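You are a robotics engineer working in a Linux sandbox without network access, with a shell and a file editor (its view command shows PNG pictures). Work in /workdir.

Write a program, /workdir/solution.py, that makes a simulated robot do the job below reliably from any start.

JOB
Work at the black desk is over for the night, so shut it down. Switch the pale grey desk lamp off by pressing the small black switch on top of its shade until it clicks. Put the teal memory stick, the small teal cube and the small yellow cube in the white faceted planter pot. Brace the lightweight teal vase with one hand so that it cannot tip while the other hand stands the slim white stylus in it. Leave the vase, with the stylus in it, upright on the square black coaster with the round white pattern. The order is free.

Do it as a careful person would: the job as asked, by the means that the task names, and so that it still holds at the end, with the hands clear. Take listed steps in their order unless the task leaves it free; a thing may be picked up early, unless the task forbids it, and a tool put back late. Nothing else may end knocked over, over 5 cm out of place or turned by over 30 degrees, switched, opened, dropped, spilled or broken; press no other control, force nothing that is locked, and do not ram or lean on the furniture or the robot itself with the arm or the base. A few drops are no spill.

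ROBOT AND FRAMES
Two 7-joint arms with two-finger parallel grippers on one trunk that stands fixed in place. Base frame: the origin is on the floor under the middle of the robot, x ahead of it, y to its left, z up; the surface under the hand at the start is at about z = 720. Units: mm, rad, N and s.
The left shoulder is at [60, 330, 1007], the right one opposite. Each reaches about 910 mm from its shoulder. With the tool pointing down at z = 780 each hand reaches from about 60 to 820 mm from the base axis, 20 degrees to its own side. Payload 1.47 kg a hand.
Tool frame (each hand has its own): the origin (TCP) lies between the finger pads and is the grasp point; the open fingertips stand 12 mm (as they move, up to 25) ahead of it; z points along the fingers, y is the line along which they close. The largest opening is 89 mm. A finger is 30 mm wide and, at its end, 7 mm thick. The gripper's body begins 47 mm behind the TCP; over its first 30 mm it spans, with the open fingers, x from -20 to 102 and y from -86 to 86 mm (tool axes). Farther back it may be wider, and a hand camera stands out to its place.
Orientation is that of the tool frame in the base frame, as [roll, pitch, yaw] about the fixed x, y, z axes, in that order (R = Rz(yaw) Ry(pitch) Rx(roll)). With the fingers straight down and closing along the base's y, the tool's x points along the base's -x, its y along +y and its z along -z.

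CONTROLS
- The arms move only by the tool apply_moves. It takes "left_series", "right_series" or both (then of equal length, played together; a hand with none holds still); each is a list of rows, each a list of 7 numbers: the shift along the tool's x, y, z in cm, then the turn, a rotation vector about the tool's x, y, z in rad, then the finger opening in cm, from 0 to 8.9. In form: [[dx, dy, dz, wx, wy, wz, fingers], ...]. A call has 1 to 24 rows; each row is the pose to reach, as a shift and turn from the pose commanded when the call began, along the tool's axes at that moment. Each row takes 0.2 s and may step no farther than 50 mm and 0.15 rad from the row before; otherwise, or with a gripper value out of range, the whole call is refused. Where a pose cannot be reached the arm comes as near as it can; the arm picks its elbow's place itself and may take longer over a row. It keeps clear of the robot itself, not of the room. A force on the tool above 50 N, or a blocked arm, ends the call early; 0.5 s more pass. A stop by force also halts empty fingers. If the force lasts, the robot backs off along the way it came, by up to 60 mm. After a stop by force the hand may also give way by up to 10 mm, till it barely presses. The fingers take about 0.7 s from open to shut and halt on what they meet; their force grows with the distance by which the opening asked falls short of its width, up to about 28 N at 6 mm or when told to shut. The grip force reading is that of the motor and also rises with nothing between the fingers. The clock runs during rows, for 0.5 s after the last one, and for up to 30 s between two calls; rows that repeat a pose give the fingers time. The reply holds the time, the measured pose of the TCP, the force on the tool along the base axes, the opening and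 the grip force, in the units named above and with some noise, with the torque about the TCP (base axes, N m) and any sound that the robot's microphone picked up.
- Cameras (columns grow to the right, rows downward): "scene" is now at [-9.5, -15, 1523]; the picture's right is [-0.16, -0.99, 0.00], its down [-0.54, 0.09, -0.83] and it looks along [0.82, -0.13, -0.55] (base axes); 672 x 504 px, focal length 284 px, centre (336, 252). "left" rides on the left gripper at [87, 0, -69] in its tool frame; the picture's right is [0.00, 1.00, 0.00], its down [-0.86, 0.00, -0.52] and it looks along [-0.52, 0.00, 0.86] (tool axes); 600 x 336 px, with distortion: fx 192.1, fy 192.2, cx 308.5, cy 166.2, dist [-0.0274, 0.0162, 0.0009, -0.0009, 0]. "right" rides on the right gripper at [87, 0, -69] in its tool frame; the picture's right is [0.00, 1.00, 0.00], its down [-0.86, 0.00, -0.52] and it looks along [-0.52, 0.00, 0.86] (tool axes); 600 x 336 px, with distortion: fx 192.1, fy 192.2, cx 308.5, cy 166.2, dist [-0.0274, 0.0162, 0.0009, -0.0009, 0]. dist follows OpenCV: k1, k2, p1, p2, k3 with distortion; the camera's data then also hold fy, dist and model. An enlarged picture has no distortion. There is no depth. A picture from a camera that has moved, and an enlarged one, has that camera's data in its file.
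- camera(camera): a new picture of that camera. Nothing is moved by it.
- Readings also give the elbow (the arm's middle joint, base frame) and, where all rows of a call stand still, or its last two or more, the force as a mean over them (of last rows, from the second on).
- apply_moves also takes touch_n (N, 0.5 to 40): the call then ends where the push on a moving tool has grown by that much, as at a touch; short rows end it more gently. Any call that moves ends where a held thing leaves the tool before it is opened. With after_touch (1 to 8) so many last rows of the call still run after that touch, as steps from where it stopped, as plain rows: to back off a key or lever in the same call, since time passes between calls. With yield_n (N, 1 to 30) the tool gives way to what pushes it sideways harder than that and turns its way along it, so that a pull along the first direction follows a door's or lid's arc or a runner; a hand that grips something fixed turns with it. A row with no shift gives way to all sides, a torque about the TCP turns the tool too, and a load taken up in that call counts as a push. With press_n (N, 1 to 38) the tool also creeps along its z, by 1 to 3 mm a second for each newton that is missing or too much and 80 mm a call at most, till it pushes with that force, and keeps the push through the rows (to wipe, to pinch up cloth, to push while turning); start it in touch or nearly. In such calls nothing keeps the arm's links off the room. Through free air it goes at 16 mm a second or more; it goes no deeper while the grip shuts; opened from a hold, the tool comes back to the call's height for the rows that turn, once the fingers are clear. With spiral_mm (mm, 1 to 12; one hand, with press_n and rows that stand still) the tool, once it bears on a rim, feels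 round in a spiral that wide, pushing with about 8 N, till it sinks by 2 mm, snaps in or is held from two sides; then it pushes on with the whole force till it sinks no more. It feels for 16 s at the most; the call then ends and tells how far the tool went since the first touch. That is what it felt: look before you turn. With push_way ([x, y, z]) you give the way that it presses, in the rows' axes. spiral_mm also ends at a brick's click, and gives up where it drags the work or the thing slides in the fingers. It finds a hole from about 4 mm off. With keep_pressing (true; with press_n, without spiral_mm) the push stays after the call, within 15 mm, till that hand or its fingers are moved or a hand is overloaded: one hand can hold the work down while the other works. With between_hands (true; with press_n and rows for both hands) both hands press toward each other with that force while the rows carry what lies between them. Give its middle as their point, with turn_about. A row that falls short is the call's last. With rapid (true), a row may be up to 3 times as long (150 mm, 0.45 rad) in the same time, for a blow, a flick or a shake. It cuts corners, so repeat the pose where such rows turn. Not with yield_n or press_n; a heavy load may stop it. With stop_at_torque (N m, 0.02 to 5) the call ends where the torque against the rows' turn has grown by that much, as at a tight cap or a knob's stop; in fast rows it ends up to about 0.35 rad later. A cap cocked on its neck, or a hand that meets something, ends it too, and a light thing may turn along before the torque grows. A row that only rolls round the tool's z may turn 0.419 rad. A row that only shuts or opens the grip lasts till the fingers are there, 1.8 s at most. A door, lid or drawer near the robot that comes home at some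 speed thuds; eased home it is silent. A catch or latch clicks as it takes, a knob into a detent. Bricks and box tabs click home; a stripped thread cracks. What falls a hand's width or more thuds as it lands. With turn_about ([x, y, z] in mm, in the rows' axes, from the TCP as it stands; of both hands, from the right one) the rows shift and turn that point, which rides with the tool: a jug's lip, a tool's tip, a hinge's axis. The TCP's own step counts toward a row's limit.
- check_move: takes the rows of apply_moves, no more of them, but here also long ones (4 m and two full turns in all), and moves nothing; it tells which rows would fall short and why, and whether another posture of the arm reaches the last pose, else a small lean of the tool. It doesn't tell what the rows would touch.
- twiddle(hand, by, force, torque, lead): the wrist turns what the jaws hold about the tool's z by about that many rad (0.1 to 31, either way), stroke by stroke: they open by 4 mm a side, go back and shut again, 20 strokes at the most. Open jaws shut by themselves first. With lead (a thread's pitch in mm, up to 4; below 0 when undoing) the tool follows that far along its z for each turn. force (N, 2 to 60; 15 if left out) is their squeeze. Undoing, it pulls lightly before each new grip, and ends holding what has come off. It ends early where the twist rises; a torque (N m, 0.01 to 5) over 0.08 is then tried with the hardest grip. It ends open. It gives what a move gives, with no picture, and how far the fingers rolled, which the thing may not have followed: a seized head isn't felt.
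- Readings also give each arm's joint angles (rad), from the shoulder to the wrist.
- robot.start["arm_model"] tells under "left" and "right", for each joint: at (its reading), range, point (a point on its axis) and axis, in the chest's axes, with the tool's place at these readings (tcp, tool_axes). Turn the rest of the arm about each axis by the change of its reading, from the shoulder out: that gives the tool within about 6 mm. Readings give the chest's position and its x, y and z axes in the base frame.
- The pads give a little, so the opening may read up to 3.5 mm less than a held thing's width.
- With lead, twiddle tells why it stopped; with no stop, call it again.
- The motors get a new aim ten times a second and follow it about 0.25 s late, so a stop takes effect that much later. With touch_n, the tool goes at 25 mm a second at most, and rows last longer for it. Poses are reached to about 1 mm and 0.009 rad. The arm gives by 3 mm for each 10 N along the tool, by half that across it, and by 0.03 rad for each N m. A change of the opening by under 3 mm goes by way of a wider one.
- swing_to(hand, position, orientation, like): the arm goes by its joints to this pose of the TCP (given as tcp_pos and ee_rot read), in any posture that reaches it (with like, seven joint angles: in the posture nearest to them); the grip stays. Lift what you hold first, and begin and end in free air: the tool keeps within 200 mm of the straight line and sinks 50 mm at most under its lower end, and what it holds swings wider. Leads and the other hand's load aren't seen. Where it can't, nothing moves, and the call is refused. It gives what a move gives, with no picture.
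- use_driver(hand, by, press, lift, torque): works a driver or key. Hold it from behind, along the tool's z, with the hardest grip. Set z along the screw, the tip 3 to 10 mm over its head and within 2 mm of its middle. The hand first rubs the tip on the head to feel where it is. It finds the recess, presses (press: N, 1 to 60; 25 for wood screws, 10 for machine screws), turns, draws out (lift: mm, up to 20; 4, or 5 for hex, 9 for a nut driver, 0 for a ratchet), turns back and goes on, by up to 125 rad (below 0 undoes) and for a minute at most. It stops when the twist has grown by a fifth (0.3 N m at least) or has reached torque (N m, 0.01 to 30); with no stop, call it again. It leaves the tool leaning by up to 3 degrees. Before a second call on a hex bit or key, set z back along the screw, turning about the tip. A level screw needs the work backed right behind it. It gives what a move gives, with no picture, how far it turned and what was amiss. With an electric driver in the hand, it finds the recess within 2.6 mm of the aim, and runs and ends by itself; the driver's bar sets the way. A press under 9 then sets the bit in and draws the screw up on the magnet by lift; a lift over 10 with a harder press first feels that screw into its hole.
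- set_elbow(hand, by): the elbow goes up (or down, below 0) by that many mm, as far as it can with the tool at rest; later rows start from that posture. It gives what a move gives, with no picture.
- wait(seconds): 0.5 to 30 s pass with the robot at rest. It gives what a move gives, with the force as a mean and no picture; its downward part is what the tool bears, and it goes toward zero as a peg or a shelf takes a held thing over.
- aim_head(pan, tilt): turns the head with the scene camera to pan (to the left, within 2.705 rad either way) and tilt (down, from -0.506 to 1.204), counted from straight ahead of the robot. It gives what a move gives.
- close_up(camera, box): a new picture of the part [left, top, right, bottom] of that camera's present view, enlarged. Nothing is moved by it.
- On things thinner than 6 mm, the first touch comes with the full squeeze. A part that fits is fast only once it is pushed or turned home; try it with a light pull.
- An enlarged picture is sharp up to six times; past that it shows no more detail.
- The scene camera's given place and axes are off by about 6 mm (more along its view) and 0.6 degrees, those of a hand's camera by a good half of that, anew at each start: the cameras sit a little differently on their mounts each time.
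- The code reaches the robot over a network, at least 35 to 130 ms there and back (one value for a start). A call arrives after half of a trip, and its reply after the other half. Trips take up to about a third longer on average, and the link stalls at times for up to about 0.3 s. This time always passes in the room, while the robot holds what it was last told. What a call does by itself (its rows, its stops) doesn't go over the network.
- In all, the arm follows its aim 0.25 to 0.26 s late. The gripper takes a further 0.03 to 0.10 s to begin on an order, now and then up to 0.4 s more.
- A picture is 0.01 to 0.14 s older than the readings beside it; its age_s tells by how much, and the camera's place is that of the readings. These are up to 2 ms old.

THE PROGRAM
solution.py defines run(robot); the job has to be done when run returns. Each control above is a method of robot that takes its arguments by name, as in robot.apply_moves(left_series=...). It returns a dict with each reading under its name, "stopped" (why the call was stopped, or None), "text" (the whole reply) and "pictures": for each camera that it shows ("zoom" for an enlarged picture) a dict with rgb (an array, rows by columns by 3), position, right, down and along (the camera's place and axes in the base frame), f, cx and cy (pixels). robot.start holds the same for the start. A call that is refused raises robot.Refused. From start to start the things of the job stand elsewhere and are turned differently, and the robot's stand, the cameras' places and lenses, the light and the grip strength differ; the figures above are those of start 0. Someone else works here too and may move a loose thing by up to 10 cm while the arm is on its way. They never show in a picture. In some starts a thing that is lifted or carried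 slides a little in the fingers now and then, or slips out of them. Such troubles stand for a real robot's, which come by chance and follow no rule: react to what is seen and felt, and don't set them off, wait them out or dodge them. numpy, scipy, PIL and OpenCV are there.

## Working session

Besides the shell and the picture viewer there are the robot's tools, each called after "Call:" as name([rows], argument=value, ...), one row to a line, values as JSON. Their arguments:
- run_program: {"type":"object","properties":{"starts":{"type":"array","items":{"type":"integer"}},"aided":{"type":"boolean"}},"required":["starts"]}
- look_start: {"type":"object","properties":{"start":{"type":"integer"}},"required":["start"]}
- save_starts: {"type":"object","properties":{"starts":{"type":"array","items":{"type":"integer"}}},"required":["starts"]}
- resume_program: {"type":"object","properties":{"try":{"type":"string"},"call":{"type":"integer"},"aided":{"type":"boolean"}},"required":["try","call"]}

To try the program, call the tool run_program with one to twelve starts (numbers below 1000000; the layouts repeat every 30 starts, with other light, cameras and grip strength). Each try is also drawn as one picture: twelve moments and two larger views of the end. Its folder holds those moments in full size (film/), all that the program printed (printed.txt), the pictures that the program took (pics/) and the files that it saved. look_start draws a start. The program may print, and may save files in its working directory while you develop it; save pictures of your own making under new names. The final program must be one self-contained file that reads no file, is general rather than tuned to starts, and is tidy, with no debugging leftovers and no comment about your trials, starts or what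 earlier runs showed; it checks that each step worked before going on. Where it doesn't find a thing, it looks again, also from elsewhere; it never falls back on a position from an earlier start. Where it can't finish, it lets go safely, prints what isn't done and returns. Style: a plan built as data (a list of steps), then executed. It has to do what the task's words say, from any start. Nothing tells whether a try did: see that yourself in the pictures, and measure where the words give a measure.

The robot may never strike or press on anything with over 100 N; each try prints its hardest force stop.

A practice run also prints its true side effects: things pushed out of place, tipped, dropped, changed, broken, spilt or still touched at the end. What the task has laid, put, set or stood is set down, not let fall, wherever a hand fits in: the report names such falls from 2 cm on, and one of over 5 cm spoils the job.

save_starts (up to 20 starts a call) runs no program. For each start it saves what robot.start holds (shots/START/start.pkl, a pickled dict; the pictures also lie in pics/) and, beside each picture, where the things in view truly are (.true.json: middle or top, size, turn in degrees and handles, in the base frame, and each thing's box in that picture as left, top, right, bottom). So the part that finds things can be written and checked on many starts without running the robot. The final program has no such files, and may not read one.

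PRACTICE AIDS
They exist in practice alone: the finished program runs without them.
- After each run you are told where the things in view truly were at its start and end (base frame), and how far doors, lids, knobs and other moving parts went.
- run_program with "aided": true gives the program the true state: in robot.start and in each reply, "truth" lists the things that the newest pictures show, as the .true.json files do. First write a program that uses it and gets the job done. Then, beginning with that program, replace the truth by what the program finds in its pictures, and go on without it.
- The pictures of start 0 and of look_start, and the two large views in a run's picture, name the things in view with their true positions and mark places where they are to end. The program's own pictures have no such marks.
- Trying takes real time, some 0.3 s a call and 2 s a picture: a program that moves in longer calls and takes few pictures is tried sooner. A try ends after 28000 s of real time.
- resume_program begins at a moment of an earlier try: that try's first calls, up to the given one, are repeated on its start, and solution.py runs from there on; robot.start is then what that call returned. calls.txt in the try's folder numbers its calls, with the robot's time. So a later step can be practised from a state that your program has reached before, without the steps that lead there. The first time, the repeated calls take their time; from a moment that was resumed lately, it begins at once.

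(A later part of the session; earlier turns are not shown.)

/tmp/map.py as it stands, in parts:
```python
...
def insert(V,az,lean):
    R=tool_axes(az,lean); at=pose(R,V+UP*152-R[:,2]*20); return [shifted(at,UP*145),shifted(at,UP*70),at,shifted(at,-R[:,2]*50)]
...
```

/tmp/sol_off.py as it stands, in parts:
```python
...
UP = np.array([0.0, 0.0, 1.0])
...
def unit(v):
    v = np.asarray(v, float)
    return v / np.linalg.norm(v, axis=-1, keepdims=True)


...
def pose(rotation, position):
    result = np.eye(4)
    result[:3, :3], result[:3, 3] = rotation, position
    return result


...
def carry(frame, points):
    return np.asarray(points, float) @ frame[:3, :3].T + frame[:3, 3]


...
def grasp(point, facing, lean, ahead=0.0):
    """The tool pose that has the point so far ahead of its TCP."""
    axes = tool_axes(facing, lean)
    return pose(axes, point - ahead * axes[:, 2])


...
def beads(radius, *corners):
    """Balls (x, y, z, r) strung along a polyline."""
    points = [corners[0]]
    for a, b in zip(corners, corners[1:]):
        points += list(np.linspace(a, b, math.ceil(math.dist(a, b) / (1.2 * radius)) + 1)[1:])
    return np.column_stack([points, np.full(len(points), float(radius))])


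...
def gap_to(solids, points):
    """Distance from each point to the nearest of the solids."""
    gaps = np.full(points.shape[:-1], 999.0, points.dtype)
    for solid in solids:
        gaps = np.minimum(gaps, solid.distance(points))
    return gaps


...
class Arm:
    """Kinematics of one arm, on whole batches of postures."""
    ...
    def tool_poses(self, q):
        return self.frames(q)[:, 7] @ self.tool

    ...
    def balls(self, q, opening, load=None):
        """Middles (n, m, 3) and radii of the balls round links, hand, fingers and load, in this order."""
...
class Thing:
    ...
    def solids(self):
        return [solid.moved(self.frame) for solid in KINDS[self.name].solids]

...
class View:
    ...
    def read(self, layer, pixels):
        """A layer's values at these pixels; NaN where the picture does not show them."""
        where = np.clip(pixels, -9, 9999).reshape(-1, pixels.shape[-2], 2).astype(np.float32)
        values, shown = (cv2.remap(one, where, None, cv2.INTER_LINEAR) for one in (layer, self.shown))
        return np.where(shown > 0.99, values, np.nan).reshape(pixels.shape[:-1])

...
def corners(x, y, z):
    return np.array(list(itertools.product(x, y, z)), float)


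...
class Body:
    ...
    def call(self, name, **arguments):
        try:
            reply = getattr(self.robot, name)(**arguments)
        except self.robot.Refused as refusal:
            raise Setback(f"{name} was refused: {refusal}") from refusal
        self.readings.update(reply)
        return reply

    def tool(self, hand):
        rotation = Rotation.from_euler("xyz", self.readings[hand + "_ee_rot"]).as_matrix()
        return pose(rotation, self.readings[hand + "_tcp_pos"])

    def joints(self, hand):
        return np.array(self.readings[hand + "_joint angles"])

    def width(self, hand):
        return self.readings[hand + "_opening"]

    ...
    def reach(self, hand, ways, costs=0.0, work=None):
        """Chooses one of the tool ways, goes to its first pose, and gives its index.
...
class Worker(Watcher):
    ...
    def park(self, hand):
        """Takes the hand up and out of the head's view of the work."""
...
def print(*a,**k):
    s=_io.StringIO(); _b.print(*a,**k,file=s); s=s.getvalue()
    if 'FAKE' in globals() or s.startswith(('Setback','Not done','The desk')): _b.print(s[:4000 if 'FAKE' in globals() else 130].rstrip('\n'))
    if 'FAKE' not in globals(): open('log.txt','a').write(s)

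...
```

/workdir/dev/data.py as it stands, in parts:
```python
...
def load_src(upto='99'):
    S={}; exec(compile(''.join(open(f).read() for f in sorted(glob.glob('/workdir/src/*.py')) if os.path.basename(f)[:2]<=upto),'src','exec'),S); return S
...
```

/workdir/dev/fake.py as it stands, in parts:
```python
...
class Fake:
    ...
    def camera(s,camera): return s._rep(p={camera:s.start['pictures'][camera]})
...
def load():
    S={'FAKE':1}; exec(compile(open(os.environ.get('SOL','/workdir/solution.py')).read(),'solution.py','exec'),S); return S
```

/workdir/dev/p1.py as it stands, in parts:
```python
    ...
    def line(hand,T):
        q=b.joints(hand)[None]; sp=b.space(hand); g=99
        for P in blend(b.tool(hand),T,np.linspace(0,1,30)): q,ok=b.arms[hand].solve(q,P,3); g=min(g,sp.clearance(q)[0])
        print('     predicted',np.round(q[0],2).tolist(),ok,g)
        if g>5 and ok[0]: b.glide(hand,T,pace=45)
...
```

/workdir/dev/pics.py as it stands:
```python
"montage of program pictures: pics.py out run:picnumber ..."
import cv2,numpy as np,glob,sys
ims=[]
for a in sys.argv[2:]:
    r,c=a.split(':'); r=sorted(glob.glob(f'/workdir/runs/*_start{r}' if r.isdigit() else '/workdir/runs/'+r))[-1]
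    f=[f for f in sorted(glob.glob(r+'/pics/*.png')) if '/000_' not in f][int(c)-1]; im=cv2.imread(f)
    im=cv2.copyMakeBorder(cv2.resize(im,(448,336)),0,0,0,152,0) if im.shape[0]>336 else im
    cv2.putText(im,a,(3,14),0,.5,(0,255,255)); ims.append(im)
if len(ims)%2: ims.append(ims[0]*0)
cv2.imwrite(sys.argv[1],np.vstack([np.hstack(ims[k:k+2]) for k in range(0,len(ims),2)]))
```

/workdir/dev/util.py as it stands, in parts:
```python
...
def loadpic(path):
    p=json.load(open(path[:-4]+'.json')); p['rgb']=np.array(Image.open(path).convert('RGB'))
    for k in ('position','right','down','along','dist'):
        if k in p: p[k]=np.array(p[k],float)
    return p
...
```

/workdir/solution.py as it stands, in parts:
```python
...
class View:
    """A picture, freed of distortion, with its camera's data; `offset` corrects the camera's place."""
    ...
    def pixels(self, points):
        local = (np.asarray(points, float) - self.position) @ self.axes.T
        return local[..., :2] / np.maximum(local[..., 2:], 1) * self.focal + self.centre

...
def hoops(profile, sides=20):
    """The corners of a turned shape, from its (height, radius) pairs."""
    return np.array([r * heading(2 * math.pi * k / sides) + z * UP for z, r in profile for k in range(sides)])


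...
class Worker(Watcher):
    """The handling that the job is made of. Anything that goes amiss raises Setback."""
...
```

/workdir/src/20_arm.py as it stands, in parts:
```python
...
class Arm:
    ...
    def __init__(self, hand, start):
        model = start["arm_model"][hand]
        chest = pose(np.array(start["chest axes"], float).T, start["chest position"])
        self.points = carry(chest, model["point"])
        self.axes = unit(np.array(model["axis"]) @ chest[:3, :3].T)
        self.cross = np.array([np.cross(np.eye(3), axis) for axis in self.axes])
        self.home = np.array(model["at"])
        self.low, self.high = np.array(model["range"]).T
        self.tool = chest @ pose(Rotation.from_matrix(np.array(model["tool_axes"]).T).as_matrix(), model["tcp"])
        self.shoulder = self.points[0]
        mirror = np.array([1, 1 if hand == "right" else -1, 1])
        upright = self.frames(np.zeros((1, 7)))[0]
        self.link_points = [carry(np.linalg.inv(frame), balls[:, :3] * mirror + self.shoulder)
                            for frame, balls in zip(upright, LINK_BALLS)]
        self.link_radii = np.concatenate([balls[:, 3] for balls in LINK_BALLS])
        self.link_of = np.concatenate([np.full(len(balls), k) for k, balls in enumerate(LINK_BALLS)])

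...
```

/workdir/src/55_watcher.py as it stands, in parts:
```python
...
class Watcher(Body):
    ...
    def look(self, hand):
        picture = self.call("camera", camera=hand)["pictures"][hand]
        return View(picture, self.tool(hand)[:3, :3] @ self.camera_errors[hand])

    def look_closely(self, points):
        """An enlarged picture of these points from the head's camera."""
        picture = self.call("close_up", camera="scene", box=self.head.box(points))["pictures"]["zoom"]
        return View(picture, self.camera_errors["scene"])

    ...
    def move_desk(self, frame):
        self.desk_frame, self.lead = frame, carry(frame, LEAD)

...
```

```bash
cd /workdir && cat dev/p_log.py dev/p_cmp.py dev/lg.sh; ls dev
```

```text
# ---- logging (practice only)
import time as _time, json as _json
_call0=Body.call
def _call(self,name,**k):
    t=_time.time(); think=t-getattr(self,'_t',t)
    try: r=_call0(self,name,**k)
    except Setback as e:
        print('   !',e); raise
    self.n=getattr(self,'n',0)+1; self._t=_time.time()
    h=k.get('hand') or ('left' if 'left_series' in k else 'right')
    std=('time','left_','right_','chest','head pan',"right joints allow","left joints allow","stopped in")
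    extra=[l[:100] for l in r['text'].split('\n') if l and not l.startswith(std)]
    if name in('swing_to','apply_moves','wait','set_elbow'):
        print(f"  [{self.n}] t={r.get('time')} ({think:.0f}+{_time.time()-t:.0f}s) {name[:5]} {h[0]}{len(k.get(h+'_series',[]))} {np.round(r[h+'_tcp_pos'],1).tolist()} F={r.get(h+'_mean force',r[h+'_ft_force'])} w={r[h+'_opening']} q={np.round(r[h+'_joint angles'],1).tolist()}", (r['stopped'] or '')[:110], extra or '')
    else:
        self.pic=getattr(self,'pic',0)+bool(r.get('pictures'))
        print(f"  [{self.n}] {name} {k.get('camera','')} pic {self.pic}")
    seen={}
    for t in r.get('truth',[]):
        if t['name'] in ('memory stick','printed planter','printed vase','stylus','coaster','test cube'):
            key=t['name']+('2' if t['name'] in seen else ''); seen[key]=t['centre']
    was=getattr(self,'_was',{})
    if 'test cube2' not in seen: seen.pop('test cube',None)
    held=[x.name for x in getattr(self,'held',{}).values() if x]
    for key,c in seen.items():
        if key in was and math.dist(c,was[key])>2.5 and not any(n.split()[-1] in key for n in held): print('      MOVED',key,was[key],'->',c)
    self._was={**was,**seen}
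    return r
Body.call=_call
def _note(self,*what):
    keep={kk:(v.tolist() if hasattr(v,'tolist') else v) for kk,v in self.readings.items() if kk not in('pictures','arm_model','text')}
    keep.update(what=what,pic=getattr(self,'pic',0),desk=self.desk_frame.tolist(),cubes=getattr(self,'_cubes',None),stowed=sorted(self.stowed),
        things={n:[*t.foot,t.yaw] for n,t in self.things.items()},held={h:x and [x.name,x.frame.tolist()] for h,x in self.held.items()})
    open('state.jsonl','a').write(_json.dumps(keep)+'\n')
Body.note=_note
_fol=Body.follow
def _follow(self,hand,leg):
    r=_fol(self,hand,leg); d=np.abs(self.joints(hand)-leg.posture).max()
    if d>.1: print('       posture off by %.2f'%d)
    return r
Body.follow=_follow
for _n in ('switch_lamp_off','stow','pick','carry_vase','stand_stylus','lower_stylus','park','put_aside','put_vase_aside','recover','brace_vase'):
    if hasattr(Worker,_n):
        def _w(self,*a,_f=getattr(Worker,_n),_n=_n,**k):
            print('==',_n,*[np.round(x) if isinstance(x,np.ndarray) and x.ndim==1 else x if isinstance(x,str) else '' for x in a]); return _f(self,*a,**k)
        setattr(Worker,_n,_w)
import builtins as _b, io as _io
def print(*a,**k):
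    s=_io.StringIO(); _b.print(*a,**k,file=s); s=s.getvalue()
    if 'FAKE' in globals() or s.startswith(('Setback','Not done','The desk')): _b.print(s[:4000 if 'FAKE' in globals() else 130].rstrip('\n'))
    if 'FAKE' not in globals(): open('log.txt','a').write(s)

# ---- perception against truth (practice only)
_TN={'memory stick':'memory stick','planter':'printed planter','vase':'printed vase','stylus':'stylus','coaster':'coaster','teal cube':'test cube','yellow cube':'test cube'}
def _err(self,thing):
    c=[t for t in self.readings.get('truth',[]) if t['name']==_TN[thing.name]]
    s=f"{thing.name} {thing.foot[:2].round().tolist()} {math.degrees(thing.yaw):.0f}"
    if not c: return s
    t=min(c,key=lambda t:apart(t['centre'],thing.foot)); d=(thing.foot-t['centre'])[:2]
    return s+f" err {d.round(1).tolist()} {math.degrees(wrapped(thing.yaw-radians(t['yaw']),2*math.pi/KINDS[thing.name].sides)):.0f}"+(' BAD' if np.linalg.norm(d)>14 else '')
def _wrap(name,tell):
    f=getattr(Watcher,name)
    def w(self,*a,**k):
        r=f(self,*a,**k); print('    >>',name,tell(self,r,*a)); self.note(name,*[x if isinstance(x,str) else x.tolist() for x in a if isinstance(x,(str,np.ndarray))]); return r
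    setattr(Watcher,name,w)
def _leadtxt(self): return 'lead y '+str((carry(np.linalg.inv(self.desk_frame),self.lead)[::8,1]-LEAD[::8,1]).round().tolist())
def _tr(self,*names): return [(t['name'],t['centre'],t.get('tilt')) for t in self.readings.get('truth',[]) if t['name'] in names]
_wrap('find_desk',lambda s,r:(s.desk_frame[:3,3].round(1),round(math.degrees(math.atan2(s.desk_frame[1,0],s.desk_frame[0,0])),1)))
_wrap('align_desk',lambda s,r,p:(p.round(1),s.desk_frame[:3,3].round(1),s.camera_errors['scene'].round(1),[t for t in s.readings.get('truth',[]) if 'switch' in t['name']]))
_wrap('calibrate',lambda s,r,h:s.camera_errors[h].round(1))
_wrap('sight_switch',lambda s,r,v:len(r))
_wrap('lamp_glow',lambda s,r:round(float(r),3))
_wrap('align_head',lambda s,r,v:s.camera_errors['scene'].round(1))
_wrap('survey',lambda s,r,v:'; '.join(_err(s,t) for t in s.things.values())+f' stowed {sorted(s.stowed)} '+_leadtxt(s))
_wrap('scan',lambda s,r,*a:'; '.join(_err(s,t) for t in s.things.values()))
_wrap('glance',lambda s,r,h,n:(_err(s,r) if r else n+' NOT SEEN')+(' '+_leadtxt(s) if n not in BULKY else ''))
_wrap('seen_in_planter',lambda s,r,n:(r,_tr(s,_TN[n],'printed planter')))
_wrap('seek_covered_coaster',lambda s,r,v,l:'coaster' in s.things)
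_wrap('seen_in_vase',lambda s,r,h:(r,_tr(s,'stylus','printed vase')))
_wrap('sight_stylus',lambda s,r,t,d:(r[0].round(1),'tip',t.round(1),r[1].round(1),'down',d.round(2),r[2].round(2),'middle',carry(s.tool('right'),r[1]-STYLUS_HALF*r[2]).round(1),_tr(s,'stylus','printed vase')))
_seek0=Watcher.seek
def _seek(self,view,name,*a,**k):
    r=_seek0(self,view,name,*a,**k); print(f'       seek {name} {r[0]:.2f}',end=''); return r
Watcher.seek=_seek
#!/bin/bash
# brief log: lg.sh run [all]
f=/workdir/runs/$1/log.txt; [ -f $f ] || f=/workdir/runs/$1/printed.txt
if [ -n "$2" ]; then grep -v "MOVED stylus" $f | sed -e 's/ q=\[[^]]*\]//; s/stopped in row \([0-9]*\) (\(right\|left\) hand): the force on the tool changed by as much.*/TOUCH \1/; s/np.True_/T/; s/np.False_/F/; s/array//g' | cut -c1-${3:-200}
else grep -v "MOVED stylus\|apply [lr]\|== park\| pic [0-9]" $f | sed -e 's/       seek//g; s/np.True_/T/; s/np.False_/F/; s/array//g; s/printed //g; s/memory //g; s/\.0\([],]\)/\1/g; s/ lead y .*//' | cut -c1-420; fi
c4.py
cc2.py
data.py
fake.py
k0.py
k1.py
lg.sh
links.py
near.py
o30.py
offline.py
p1.py
p2.py
p3.py
p4.py
p_cmp.py
p_log.py
p_truth.py
pics.py
post.py
sub.py
util.py
v1.py
v2.py
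v3.py
v4.py
v5.py
w1.py
w10.py
w2.py
w3.py
w4.py
w5.py
w6.py
w7.py
w8.py
w9.py
why.py
```

View /workdir/runs/014_start109/film/09_197s.png

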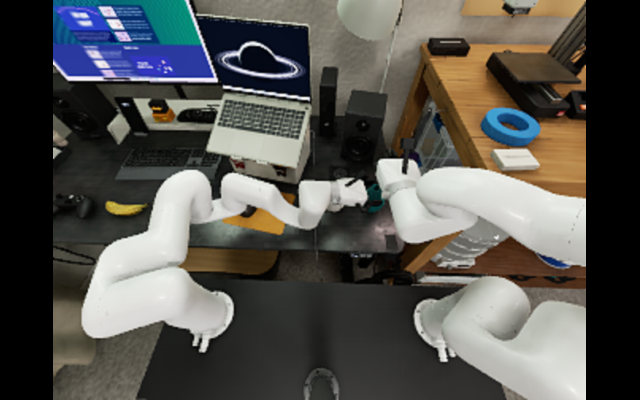

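```bash
cd /workdir && cat dev/w3.py | head -40; grep -n "\[8[7-9]\]\|\[9[01]\]" runs/014_start109/log.txt | cut -c1-200; python3 - <<'E'
import json
for l in open('/workdir/runs/014_start109/state.jsonl'):
    d=json.loads(l)
    if d['what'][0]=='sight_stylus':
        print(d['left_tcp_pos'],d['left_ee_rot'],d['left_joint angles'],d['left_elbow'],d['things'])
        print([t for t in d['truth'] if 'planter' in t['name']])
E
```

```text
"replay the Watcher on saved pictures"
from data import *
S=load_src('55'); globals().update(S)
def watcher(n):
    s=int(n['run'].split('start')[1]); st=pickle.load(open(f'/workdir/shots/{s%30}/start.pkl','rb'))
    class R: start=st
    w=Watcher(R); w.readings.update({k:v for k,v in n.items() if k.startswith(('left','right'))}); w.move_desk(n['true_desk']); w.stowed=set(n['stowed']); w.offered=set(n['stowed'])
    w.things={k:Thing(k,v[:3],v[3]) for k,v in n['things'].items()}
    w.look=w.look_closely=lambda *a: View(loadpic(n['file'])); return w
def err(n,name,th):
    t=n['T'].get(name); return f"{name.replace('memory ','')[:6]}({th.foot[0]-t['centre'][0]:.0f},{th.foot[1]-t['centre'][1]:.0f})" if t else name+'?'
seek0=Watcher.seek; SC=[]
def seek(self,v,name,*a):
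    r=seek0(self,v,name,*a); SC.append(f"{name.replace('memory ','')[:3]}{r[0]:.2f}"+('' if r[1] else '-')); return r
Watcher.seek=seek
if __name__=='__main__':
 kinds=sys.argv[1:]
 for run in runs():
  for n in notes(run):
    k=n['what'][0]
    if k not in kinds: continue
    w=watcher(n); t0=time.time(); SC.clear(); out=''
    if k=='switch':
        l=w.sight_switch(w.look()); g=carry(n['true_desk'],SWITCH_PLACE); out=[(p+d*((g-p)@d)-g).round(1) for p,d in l]
    if k=='glow': out=w.lamp_glow()
    if k=='survey': w.survey(); out=' '.join(err(n,a,b) for a,b in w.things.items())+f' stowed {len(w.stowed)}/{len(n["stowed"])}'
    if k=='spot':
        if n['what'][2] not in w.things: continue
        old=dict(w.things); th=w.glance(*n['what'][1:]); out=(err(n,n['what'][2],th) if th else 'NONE '+n['what'][2])+' '+' '.join('moved '+err(n,a,b) for a,b in w.things.items() if b is not old[a])
    if k=='inplanter': out={a:w.seen_in_planter(a) for a in('teal cube','yellow cube')},n['what'][1]
    if k=='invase': out=w.seen_in_vase(w.look())
    if k=='hanging':
        m,tip,down=w.sight_stylus(np.array(n['what'][1]),np.array(n['what'][2])); out=(m-n['T']['vase']['centre']).round(1),(carry(w.tool('right'),tip)-n['T']['stylus']['centre']).round(1),(tip-n['what'][1]).round(1),(down-n['what'][2]).round(3)
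    print(n['tag'][4:],f'{time.time()-t0:.1f}s',out,' '.join(SC))
122:  [87] t=193.0 (1+21s) apply l18 [462.2, -111.1, 827.8] F=[0.1, 0.7, 0.0] w=39.5 q=[2.6, -1.6, -1.9, 2.3, -0.3, -0.3, -1.5]  
123:  [88] t=194.2 (0+4s) apply l1 [461.8, -111.1, 827.7] F=[-0.06, 0.11, -0.12] w=88.7 q=[2.6, -1.6, -1.9, 2.3, -0.3, -0.3, -1.5]  
124:  [89] camera left pic 22
126:  [90] t=196.9 (1+13s) apply l6 [475.1, -180.5, 814.1] F=[0.5, -1.1, 1.4] w=88.7 q=[2.8, -1.7, -1.9, 2.1, -0.3, -0.4, -1.5]  
131:  [91] t=198.4 (0+12s) apply l1 [475.1, -180.4, 813.7] F=[0.11, 0.0, 0.49] w=66.9 q=[2.8, -1.7, -1.9, 2.1, -0.3, -0.4, -1.5]  
[475.1, -180.4, 813.7] [-3.141, -1.361, -1.398] [2.789, -1.689, -1.897, 2.065, -0.269, -0.354, -1.489] [350.4, 381.8, 956.5] {'vase': [476.09121264540204, -185.11812655645647, 720.0, 0.0], 'planter': [463.8756944838467, -22.247737622015052, 720.0, 0.7083219181890361], 'coaster': [639.9381944838467, -65.56023762201505, 720.0, 1.5140350407843624]}
[{'name': 'printed planter', 'centre': [467.0, -33.0, 761.0], 'size': [86.0, 84.0, 65.0], 'yaw': 87.0, 'tilt': 21, 'foot_top_z': [714.0, 808.0]}]
```

```bash
cd /workdir && cat dev/data.py | head -50; cat dev/links.py | head -60; cat > /tmp/a.py <<'E'
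import sys; sys.path.insert(0,'/workdir/dev')
from data import *
S=load_src('55'); globals().update(S)
st=pickle.load(open(f'/workdir/shots/19/start.pkl','rb'))
arm=Arm('left',st)
for q in ([2.6, -1.6, -1.9, 2.3, -0.3, -0.3, -1.5],[2.789, -1.689, -1.897, 2.065, -0.269, -0.354, -1.489]):
    q=np.array([q]); m,r=arm.balls(q,88); m=m[0]
    g=gap_to(Thing('planter',(465,-21,720)).solids(),m)-r
    T=arm.tool_poses(q)[0]; print(T.round(2))
    link=list(arm.link_of)+[7]*99
    for k in np.argsort(g)[:6]: print(k,link[k],m[k].round(),r[k],g[k].round(1),carry(np.linalg.inv(T),m[k]).round())
    print('planter rim in tool frame',carry(np.linalg.inv(T),np.array([(465,-21,785),(465,-21+39,785),(465,-21-39,785)])).round())
E
python3 /tmp/a.py
```

```text
"the saved pictures with truth"
import sys,os,glob,time; sys.path.insert(0,'/workdir/dev')
from util import *
def load_src(upto='99'):
    S={}; exec(compile(''.join(open(f).read() for f in sorted(glob.glob('/workdir/src/*.py')) if os.path.basename(f)[:2]<=upto),'src','exec'),S); return S
TN={'memory stick':'memory stick','printed planter':'planter','printed vase':'vase','stylus':'stylus','coaster':'coaster'}
def named(truth,cubes):
    out={TN[t['name']]:t for t in truth if t['name'] in TN}; c=[t for t in truth if t['name']=='test cube']
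    if len(c)==2 and cubes: out.update(zip(cubes,c))
    return out
def notes(run):
    pics=[f for f in sorted(glob.glob(f'/workdir/runs/{run}/pics/*.png')) if '/000_' not in f]; s=int(run.split('start')[1])
    a,t=stand(s); desk=np.eye(4); desk[:3,:3]=Rz(a); desk[:3,3]=t+Rz(a)@[280,-395,0]; cubes=None
    for l in open(f'/workdir/runs/{run}/state.jsonl'):
        n=json.loads(l); n['file']=pics[n['pic']-1]; n['true_desk']=desk; n['T']=named(n.get('truth',[]),n.get('cubes')); n['run']=run; n['tag']=run+'/'+os.path.basename(n['file'])[:-4]; yield n
def runs(): return [os.path.basename(os.path.dirname(f)) for f in sorted(glob.glob('/workdir/runs/*/state.jsonl')) if os.path.basename(os.path.dirname(f))>='008']
def draw(S,view,marks,frame,im,col=(255,0,255),k=1):
    for m in marks:
        on,_=S['outlines'](view.pixels(S['carry'](frame,m.corners))[None],48)
        for p in on[0]: cv2.circle(im,tuple(np.clip((p+.5)*k-.5,-999,9999).round().astype(int)),0 if k<3 else 1,col,-1)
def tool_of(n,h):
    from scipy.spatial.transform import Rotation
    T=np.eye(4); T[:3,:3]=Rotation.from_euler('xyz',n[h+'_ee_rot']).as_matrix(); T[:3,3]=n[h+'_tcp_pos']; return T
def chain(l,r,*P): return [(l,a,b,r) for a,b in zip(P,P[1:])]
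LINKS=chain(0,52,(0,0,-230),(0,0,-110))+chain(1,54,(0,0,-100),(0,0,0),(0,50,0))\
+chain(2,52,(0,95,0),(0,90,115),(0,0,135),(0,0,190))\
+chain(3,50,(0,0,200),(52,15,293),(52,-40,293))\
+chain(4,48,(52,-80,293),(-25,-75,395),(-25,0,400),(-25,0,490))\
+chain(5,43,(-25,0,500),(-25,-55,570),(-25,-55,635))\
+chain(6,46,(-25,0,635),(-101,0,625),(-101,0,700))
[[-3.0000e-02 -1.0000e+00  8.0000e-02  4.3353e+02]
 [-2.0000e-01 -8.0000e-02 -9.8000e-01 -1.3648e+02]
 [ 9.8000e-01 -5.0000e-02 -2.0000e-01  8.4774e+02]
 [ 0.0000e+00  0.0000e+00  0.0000e+00  1.0000e+00]]
33 7 [424. -27. 870.] 43.0 41.7 [   0.   -0. -112.]
32 7 [422.  -5. 874.] 43.0 46.2 [  -0.    0. -135.]
35 7 [426. -53. 864.] 31.0 48.6 [ -0.   0. -85.]
34 7 [448. -52. 865.] 31.0 49.4 [  0. -22. -85.]
36 7 [404. -55. 863.] 31.0 51.4 [  0.  22. -85.]
31 6 [415.  41. 883.] 49.0 55.4 [  -0.    3. -182.]
planter rim in tool frame [[ -85.  -37.  -98.]
 [ -93.  -40. -136.]
 [ -78.  -34.  -60.]]
[[ 3.0000e-02 -9.9000e-01  1.7000e-01  4.7518e+02]
 [-2.1000e-01 -1.7000e-01 -9.6000e-01 -1.8051e+02]
 [ 9.8000e-01 -0.0000e+00 -2.1000e-01  8.1394e+02]
 [ 0.0000e+00  0.0000e+00  0.0000e+00  1.0000e+00]]
33 7 [457. -73. 837.] 43.0 10.0 [  -0.    0. -112.]
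32 7 [453. -50. 842.] 43.0 14.1 [  -0.    0. -135.]
31 6 [442.  -5. 852.] 49.0 17.8 [  -0.    3. -182.]
30 6 [437.  25. 858.] 49.0 25.2 [  -0.    3. -214.]
34 7 [483. -95. 832.] 31.0 25.6 [ -0. -22. -85.]
35 7 [461. -99. 832.] 31.0 26.6 [ -0.   0. -85.]
planter rim in tool frame [[ -61.  -17. -149.]
 [ -70.  -24. -187.]
 [ -53.  -10. -112.]]
```

```bash
cd /workdir && cp solution.py /tmp/solution_keep.py && cat build.sh && cat > dev/p5.py <<'E'

def run(robot):
    w=Worker.__new__(Worker)
    import pickle
    r=robot.camera(camera='scene'); v=View(r['pictures']['scene'])
    box=v.box(np.array([465,-21,790.])+hoops([(0,130),(60,130)]))
    robot.close_up(camera='scene',box=box)
    robot.camera(camera='right')
    robot.camera(camera='left')
    print(robot.start.keys())
E
python3 - <<'E'
import json,numpy as np
for l in open('/workdir/runs/014_start109/state.jsonl'):
    d=json.loads(l)
    if d['what'][0]=='sight_stylus':
        D=np.array(d['desk']); print(D.round(3)); print(np.linalg.inv(D)@[465,-21,720,1], np.linalg.inv(D)@[476,-185,720,1])
        print(d['right_tcp_pos'],d['right_ee_rot'])
E
python3 dev/pics.py /tmp/m.png 109:21 109:22 109:23 109:24
```

```text
#!/bin/bash
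# usage: build.sh [dev files appended]
cd /workdir; cat src/*.py "$@" > solution.py; python3 -c "import ast;ast.parse(open('solution.py').read())" && wc -l solution.py
[[ 1.00000e+00  4.00000e-03  0.00000e+00  2.79632e+02]
 [-4.00000e-03  1.00000e+00  0.00000e+00 -2.92962e+02]
 [ 0.00000e+00  0.00000e+00  1.00000e+00 -0.00000e+00]
 [ 0.00000e+00  0.00000e+00  0.00000e+00  1.00000e+00]]
[184.35088028 272.65260957 720.           1.        ] [195.96310078 108.6948213  720.           1.        ]
[449.4, -184.0, 1019.8] [-3.131, -1.368, -0.012]
```

View /tmp/m.png

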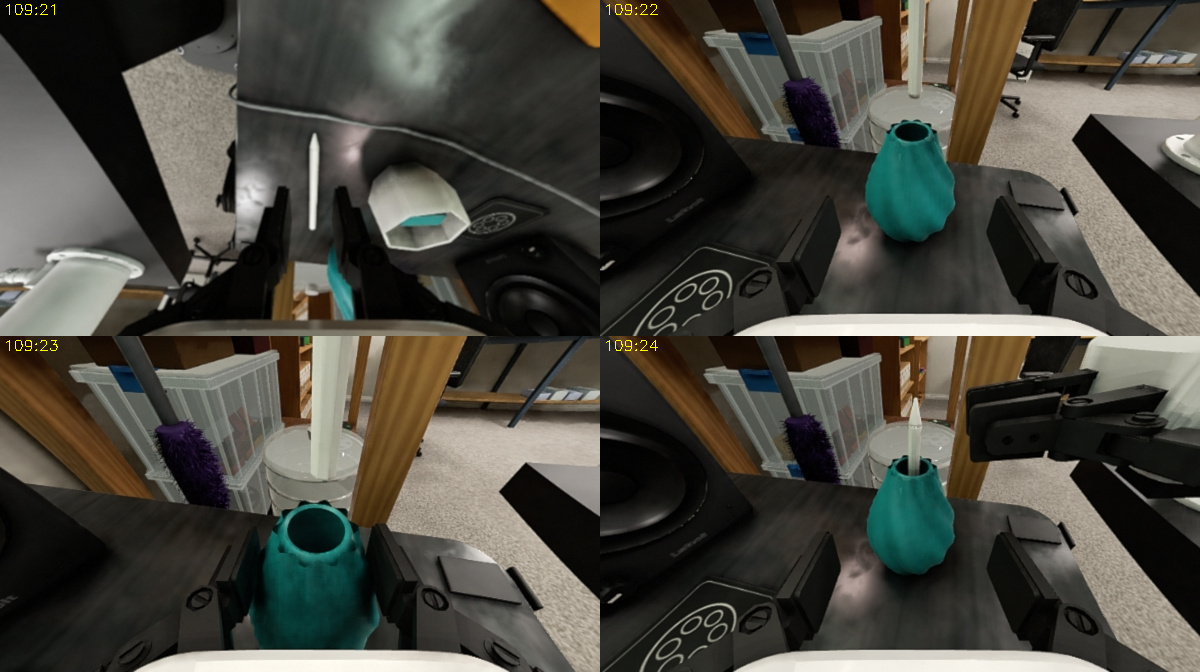

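```bash
cd /workdir && cat dev/p4.py | head -40; cat > dev/p5.py <<'E'

_MODEL=%s
def run(robot):
    robot.start.update(_MODEL)
    robot.start['pictures']=robot.camera(camera='scene')['pictures']
    w=Worker(robot)
    w.move_desk(pose(np.eye(3),(279.6,-293,0)))
    w.things={'vase':Thing('vase',(476,-185,720)),'planter':Thing('planter',(465,-21,720))}
    w.openings={'left':0,'right':0}
    w.loads['right']=beads(6,(-143,0,54),(20,0,20))
    w.look_closely(np.array([465,-21,790.])+hoops([(0,130),(60,130)]))
    P=np.array([460,-25,800.])
    for facings,lean in (((0,10,20,30),75),((0,10,20,30),95),((30,40,50),100)):
        try:
            w.reach('right',[[grasp(P+UP*up,radians(f),radians(lean),d)] for f in facings for d in (130,160,190) for up in (40,70,100)])
            v=w.look('right'); robot.close_up(camera='right',box=v.box(P+hoops([(-80,120),(100,120)])))
        except Setback as e: print(e)
E
python3 - <<'E'
import pickle
st=pickle.load(open('/workdir/shots/19/start.pkl','rb'))
s=open('/workdir/dev/p5.py').read()%repr({k:st[k] for k in ('arm_model','chest axes','chest position')})
open('/workdir/dev/p5.py','w').write(s)
E
./build.sh dev/p_log.py dev/p5.py
```

```text
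def run(robot):
    b=Worker(robot); b.find_desk(); b.survey(); V=b.things['vase'].foot
    vase=lambda: print('      ',[t for t in b.readings.get('truth',[]) if 'vase' in t['name']])
    lean=radians(65); ways=[]
    for az in (-30,-20,-10,0):
        t=grasp(V+UP*86,radians(az),lean,3); ways.append([backed(t,75),t,shifted(t,-UP*32)])
    w=ways[b.reach('right',ways,work=b.space('right',without=['vase']))]
    b.move('right',w[1],pace=15)
    for dz,dy in ((0,0),(10,0),(20,0),(30,0)):
        b.move('right',shifted(w[1],-UP*dz),pace=5); vase()
        b.grip('right',0); b.call('wait',seconds=.6); vase(); b.grip('right',89)
    b.move('right',shifted(w[1],UP*5),shifted(w[1],UP*5+w[1][:3,1]*7),pace=8)
    b.move('right',shifted(w[1],-UP*24+w[1][:3,1]*7),pace=5); vase()
    b.grip('right',0); vase(); b.move('right',shifted(b.tool('right'),UP*18),pace=8); b.call('wait',seconds=1); vase(); b.call('camera',camera='right')
    b.feel_to('right',shifted(b.tool('right'),-UP*24),2); b.grip('right',89); vase(); b.move('right',w[0],pace=15); vase()
1995 solution.py
```

Call:
resume_program(try="014_start109", call=91, aided=true)

```text
start 109: the program ran to its end; ended at 225 s after 13 calls; force stops 0; side effects: stylus is still touched; vase is still touched; planter is still touched; picture: runs/015_start109/film.png
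truly, at the start (base frame, mm): memory stick middle [390.0, 66.0, 724.0], turned 43.0 degrees; printed planter middle [465.0, -21.0, 752.0], turned 79.0 degrees; test cube middle [335.0, 86.0, 731.0], turned -75.0 degrees; test cube middle [542.0, -24.0, 731.0], turned 104.0 degrees; printed vase middle [516.0, -174.0, 780.0], turned -16.0 degrees; stylus middle [374.0, -63.0, 724.0], turned -75.0 degrees; coaster middle [643.0, -65.0, 722.0], turned -93.0 degrees; nozzle box middle [398.0, -475.0, 1074.0], turned -86.0 degrees; masking tape roll middle [525.0, -515.0, 1080.0], turned -90.0 degrees; laptop middle [653.0, 256.0, 949.0], turned -102.0 degrees
truly, at the end (base frame, mm): memory stick middle [470.0, -67.0, 773.0], turned 168.0 degrees; printed planter middle [476.0, -45.0, 762.0], turned 81.0 degrees; test cube middle [478.0, -39.0, 746.0], turned -90.0 degrees; test cube middle [473.0, -60.0, 760.0], turned 90.0 degrees; printed vase middle [475.0, -185.0, 780.0], turned -16.0 degrees; stylus middle [399.0, -79.0, 824.0], turned 40.0 degrees; coaster middle [643.0, -65.0, 722.0], turned -93.0 degrees; powered speaker volume dial middle [726.0, -86.0, 746.0], turned to 0.0 degrees (shut 0.0, open 210.0); duster middle [710.0, -368.0, 813.0], turned -90.0 degrees; powered speaker middle [808.0, -157.0, 846.0], turned -102.0 degrees; headphones middle [346.0, -150.0, 513.0], turned -90.0 degrees; magnet clip middle [574.0, 183.0, 818.0], turned -102.0 degrees; nozzle box middle [398.0, -475.0, 1074.0], turned -86.0 degrees; audio lead middle [358.0, -6.0, 472.0]; mouse pad middle [450.0, 263.0, 721.0], turned -101.0 degrees; headset middle [240.0, -303.0, 523.0], turned -90.0 degrees
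truly, parts that move: desk lamp head turns from -25 (shut) to 30 (open) degrees: 28 at the start, 28 to 28 on the way, 28 at the end; filament printer print head slides from 0 (shut) to 200 (open) mm: 0.2 at the start, 0.2 to 0.2 on the way, 0.2 at the end; desk lamp arm turns from -40 (shut) to 10 (open) degrees: -25 at the start, -25 to -25 on the way, -25 at the end; powered speaker volume dial turns from 0 (shut) to 210 (open) degrees: 0 at the start, 0 to 0 on the way, 0 at the end; laptop lid turns from 0 (shut) to 130 (open) degrees: 113 at the start, 113 to 113 on the way, 113 at the end
```

```bash
cd /workdir && cp /tmp/solution_keep.py solution.py; ls runs/015_start109/pics | grep png; dev/lg.sh 015_start109 all; python3 - <<'E'
from PIL import Image
import glob
fs=sorted(f for f in glob.glob('/workdir/runs/015_start109/pics/*zoom*.png'))[-4:]
ims=[Image.open(f).convert('RGB') for f in fs]; print(fs,[i.size for i in ims])
W=Image.new('RGB',(1400,1100))
for k,i in enumerate(ims):
    i.thumbnail((700,550)); W.paste(i,((k%2)*700,(k//2)*550))
W.save('/tmp/m.png')
E
```

```text
117_scene.png
118_zoom.png
120_right.png
121_zoom.png
123_right.png
124_zoom.png
129_right.png
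130_zoom.png
  [1] close_up scene pic 1
  [2] t=204.5 (1+24s) apply r8 [336.7, -46.4, 904.6] F=[0.3, -0.9, -0.6] w=8.4  
  [3] camera right pic 2
  [4] t=207.0 (3+17s) apply r3 [332.8, -47.3, 888.6] F=[-0.7, -0.1, -0.2] w=8.4  
  [5] camera right pic 3
  [6] t=213.9 (8+44s) swing r0 [332.5, -47.1, 888.0] F=[-0.4, -0.5, -0.9] w=8.4  
  [7] t=219.3 (0+41s) apply r24 [178.2, 46.3, 923.1] F=[0.6, 1.1, 0.2] w=8.4  
  [8] t=224.7 (0+47s) apply r24 [362.5, -109.7, 877.2] F=[0.1, -0.4, -0.1] w=8.4  
  [9] camera right pic 4
['/workdir/runs/015_start109/pics/118_zoom.png', '/workdir/runs/015_start109/pics/121_zoom.png', '/workdir/runs/015_start109/pics/124_zoom.png', '/workdir/runs/015_start109/pics/130_zoom.png'] [(672, 504), (600, 332), (600, 332), (600, 332)]
```

View /tmp/m.png

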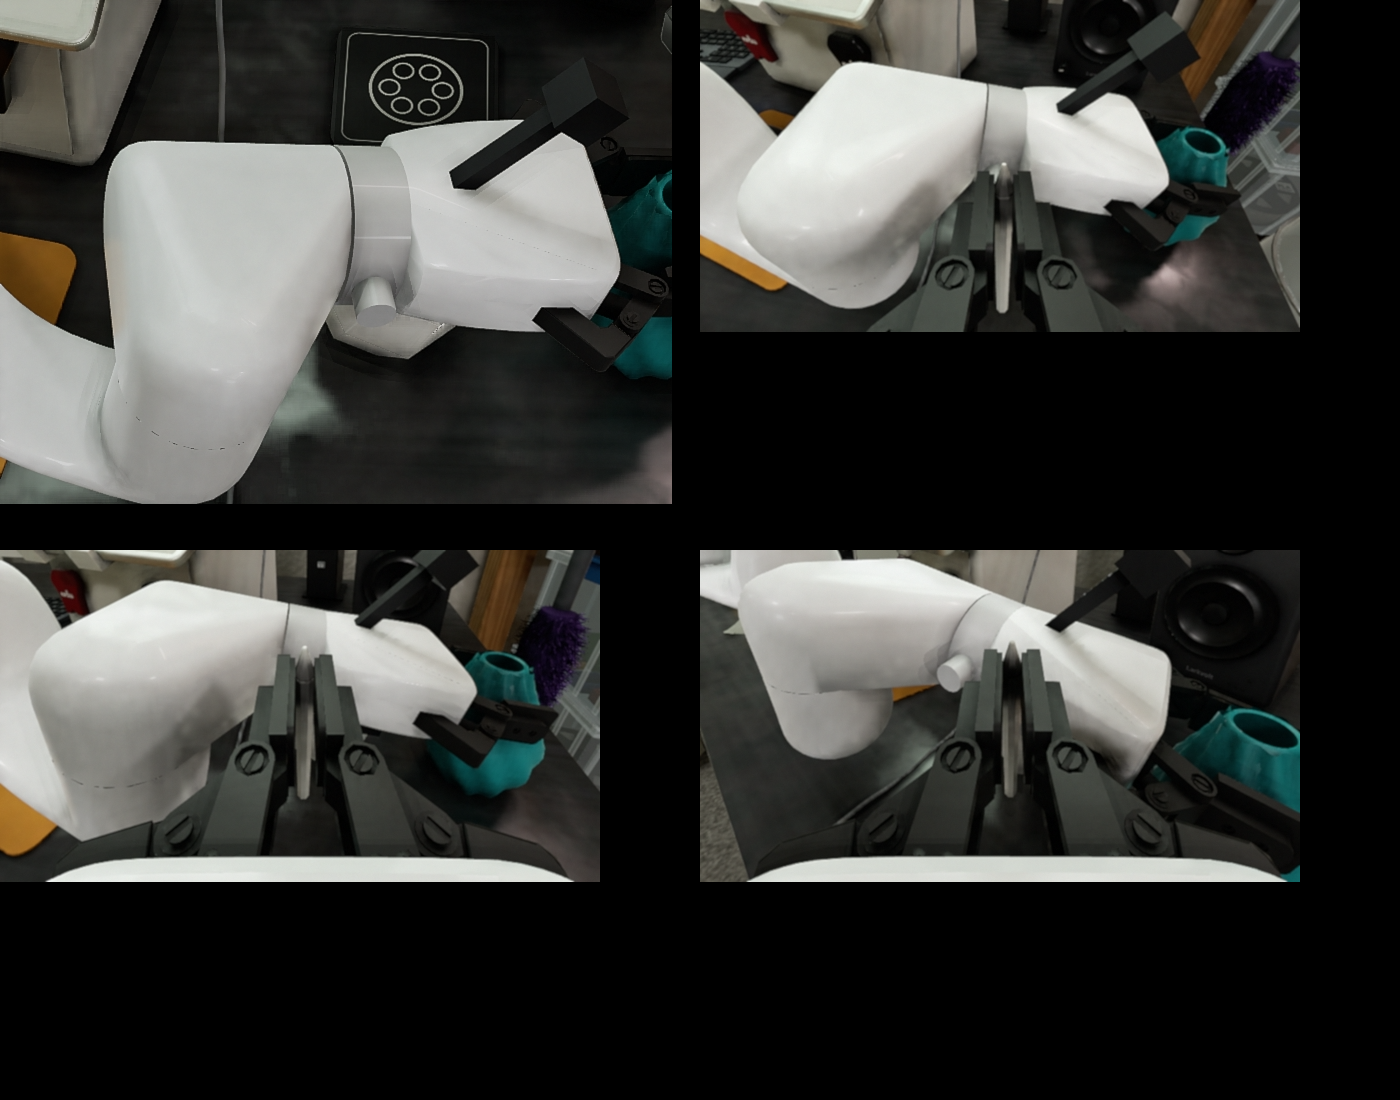

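```bash
cd /workdir && cat > dev/p6.py <<'E'

def run(robot):
    w=Worker(robot); w.move_desk(pose(np.eye(3),(280,-395,0)))
    out=[]
    for hand,side in (('left',1),('right',-1)):
        P=np.array([260,side*60,1290.]); d=unit(P-w.head.position); z=unit(np.cross(d,UP)*side); 
        z=np.array([0,-side,0.]); z=unit(z-d*(z@d)); up=np.cross(z,d)
        for roll in (range(0,360,45) if hand=='left' else (0,90,180)):
            x=math.cos(radians(roll))*up+math.sin(radians(roll))*d
            T=pose(np.column_stack([x,np.cross(z,x),z]),P+140*z)
            try: w.reach(hand,[[T]])
            except Setback as e: print(e); continue
            box=w.head.box(carry(T,corners((-110,110),(-110,110),(-260,10))))
            r=w.call('close_up',camera='scene',box=box)
            out.append(dict(hand=hand,roll=roll,T=w.tool(hand).tolist(),q=w.joints(hand).tolist(),w=w.width(hand)))
        w.park(hand)
    _json.dump(out,open('hand.json','w'))
E
./build.sh dev/p_log.py dev/p6.py
```

```text
1995 solution.py
```

Call:
run_program(starts=[0], aided=true)

```text
start 0: the program ran to its end; ended at 69 s after 30 calls; force stops 0; side effects: none; picture: runs/016_start0/film.png
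truly, at the start (base frame, mm): memory stick middle [425.0, -111.0, 724.0], turned -102.0 degrees; printed planter middle [654.0, -98.0, 752.0], turned 104.0 degrees; test cube middle [302.0, -164.0, 731.0], turned -117.0 degrees; test cube middle [539.0, -99.0, 731.0], turned -95.0 degrees; printed vase middle [551.0, -315.0, 780.0], turned -164.0 degrees; stylus middle [407.0, -230.0, 724.0], turned 81.0 degrees; coaster middle [640.0, -210.0, 722.0], turned -90.0 degrees; nozzle box middle [398.0, -575.0, 1074.0], turned -86.0 degrees; masking tape roll middle [525.0, -615.0, 1080.0], turned -90.0 degrees
truly, at the end (base frame, mm): memory stick middle [425.0, -111.0, 724.0], turned -102.0 degrees; printed planter middle [654.0, -98.0, 752.0], turned 104.0 degrees; test cube middle [302.0, -164.0, 731.0], turned -117.0 degrees; test cube middle [539.0, -99.0, 731.0], turned -95.0 degrees; printed vase middle [551.0, -315.0, 780.0], turned -164.0 degrees; stylus middle [407.0, -230.0, 724.0], turned 81.0 degrees; coaster middle [640.0, -210.0, 722.0], turned -90.0 degrees; nozzle box middle [398.0, -575.0, 1074.0], turned -86.0 degrees; mouse middle [462.0, 211.0, 745.0], turned -104.0 degrees; snack wrapper middle [410.0, 470.0, 723.0]; magnet clip middle [612.0, 262.0, 818.0], turned -102.0 degrees; masking tape roll middle [525.0, -615.0, 1080.0], turned -90.0 degrees; laptop middle [653.0, 156.0, 949.0], turned -102.0 degrees; mouse pad middle [450.0, 163.0, 721.0], turned -101.0 degrees; magnet clip middle [574.0, 83.0, 818.0], turned -102.0 degrees
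```

```bash
cd /workdir && cp /tmp/solution_keep.py solution.py; cat > dev/hand.py <<'E'
import sys; sys.path.insert(0,'/workdir/dev')
from data import *
S=load_src('55'); globals().update(S)
st=pickle.load(open(f'/workdir/shots/0/start.pkl','rb'))
H=json.load(open('/workdir/runs/016_start0/hand.json')); fs=sorted(glob.glob('/workdir/runs/016_start0/pics/*zoom.png'))
ims=[]
for h,f in zip(H,fs):
    v=View(loadpic(f)); T=np.array(h['T']); im=cv2.imread(f)
    arm=Arm(h['hand'],st); m,r=arm.balls(np.array([h['q']]),h['w']); m=m[0]
    Tm=arm.tool_poses(np.array([h['q']]))[0]; m=carry(T@np.linalg.inv(Tm),m)
    im=cv2.convertScaleAbs(im,alpha=1.1)
    for p,rr in zip(m[28:],r[28:]):
        c=v.pixels(p[None])[0]; e=v.pixels((p+rr*v.axes[0])[None])[0]
        cv2.circle(im,tuple(c.round().astype(int)),int(np.linalg.norm(e-c)),(255,0,255),1)
    for ax,col in zip(np.eye(3)[:2],((0,0,255),(0,255,0))):
        a,b=v.pixels(carry(T,np.array([(0,0,-140),(0,0,-140)+60*ax]))).round().astype(int); cv2.line(im,tuple(a),tuple(b),col,1)
    cv2.putText(im,f"{h['hand']} {h['roll']}",(5,20),0,.6,(0,255,255),2); ims.append(im)
print(len(ims),ims[0].shape)
for k in range(0,len(ims),6):
    g=ims[k:k+6]; g+= [0*g[0]]*(6-len(g)); cv2.imwrite(f'/tmp/h{k//6}.png',np.vstack([np.hstack(g[:3]),np.hstack(g[3:])]))
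E
python3 dev/hand.py
```

```text
11 (504, 672, 3)
```

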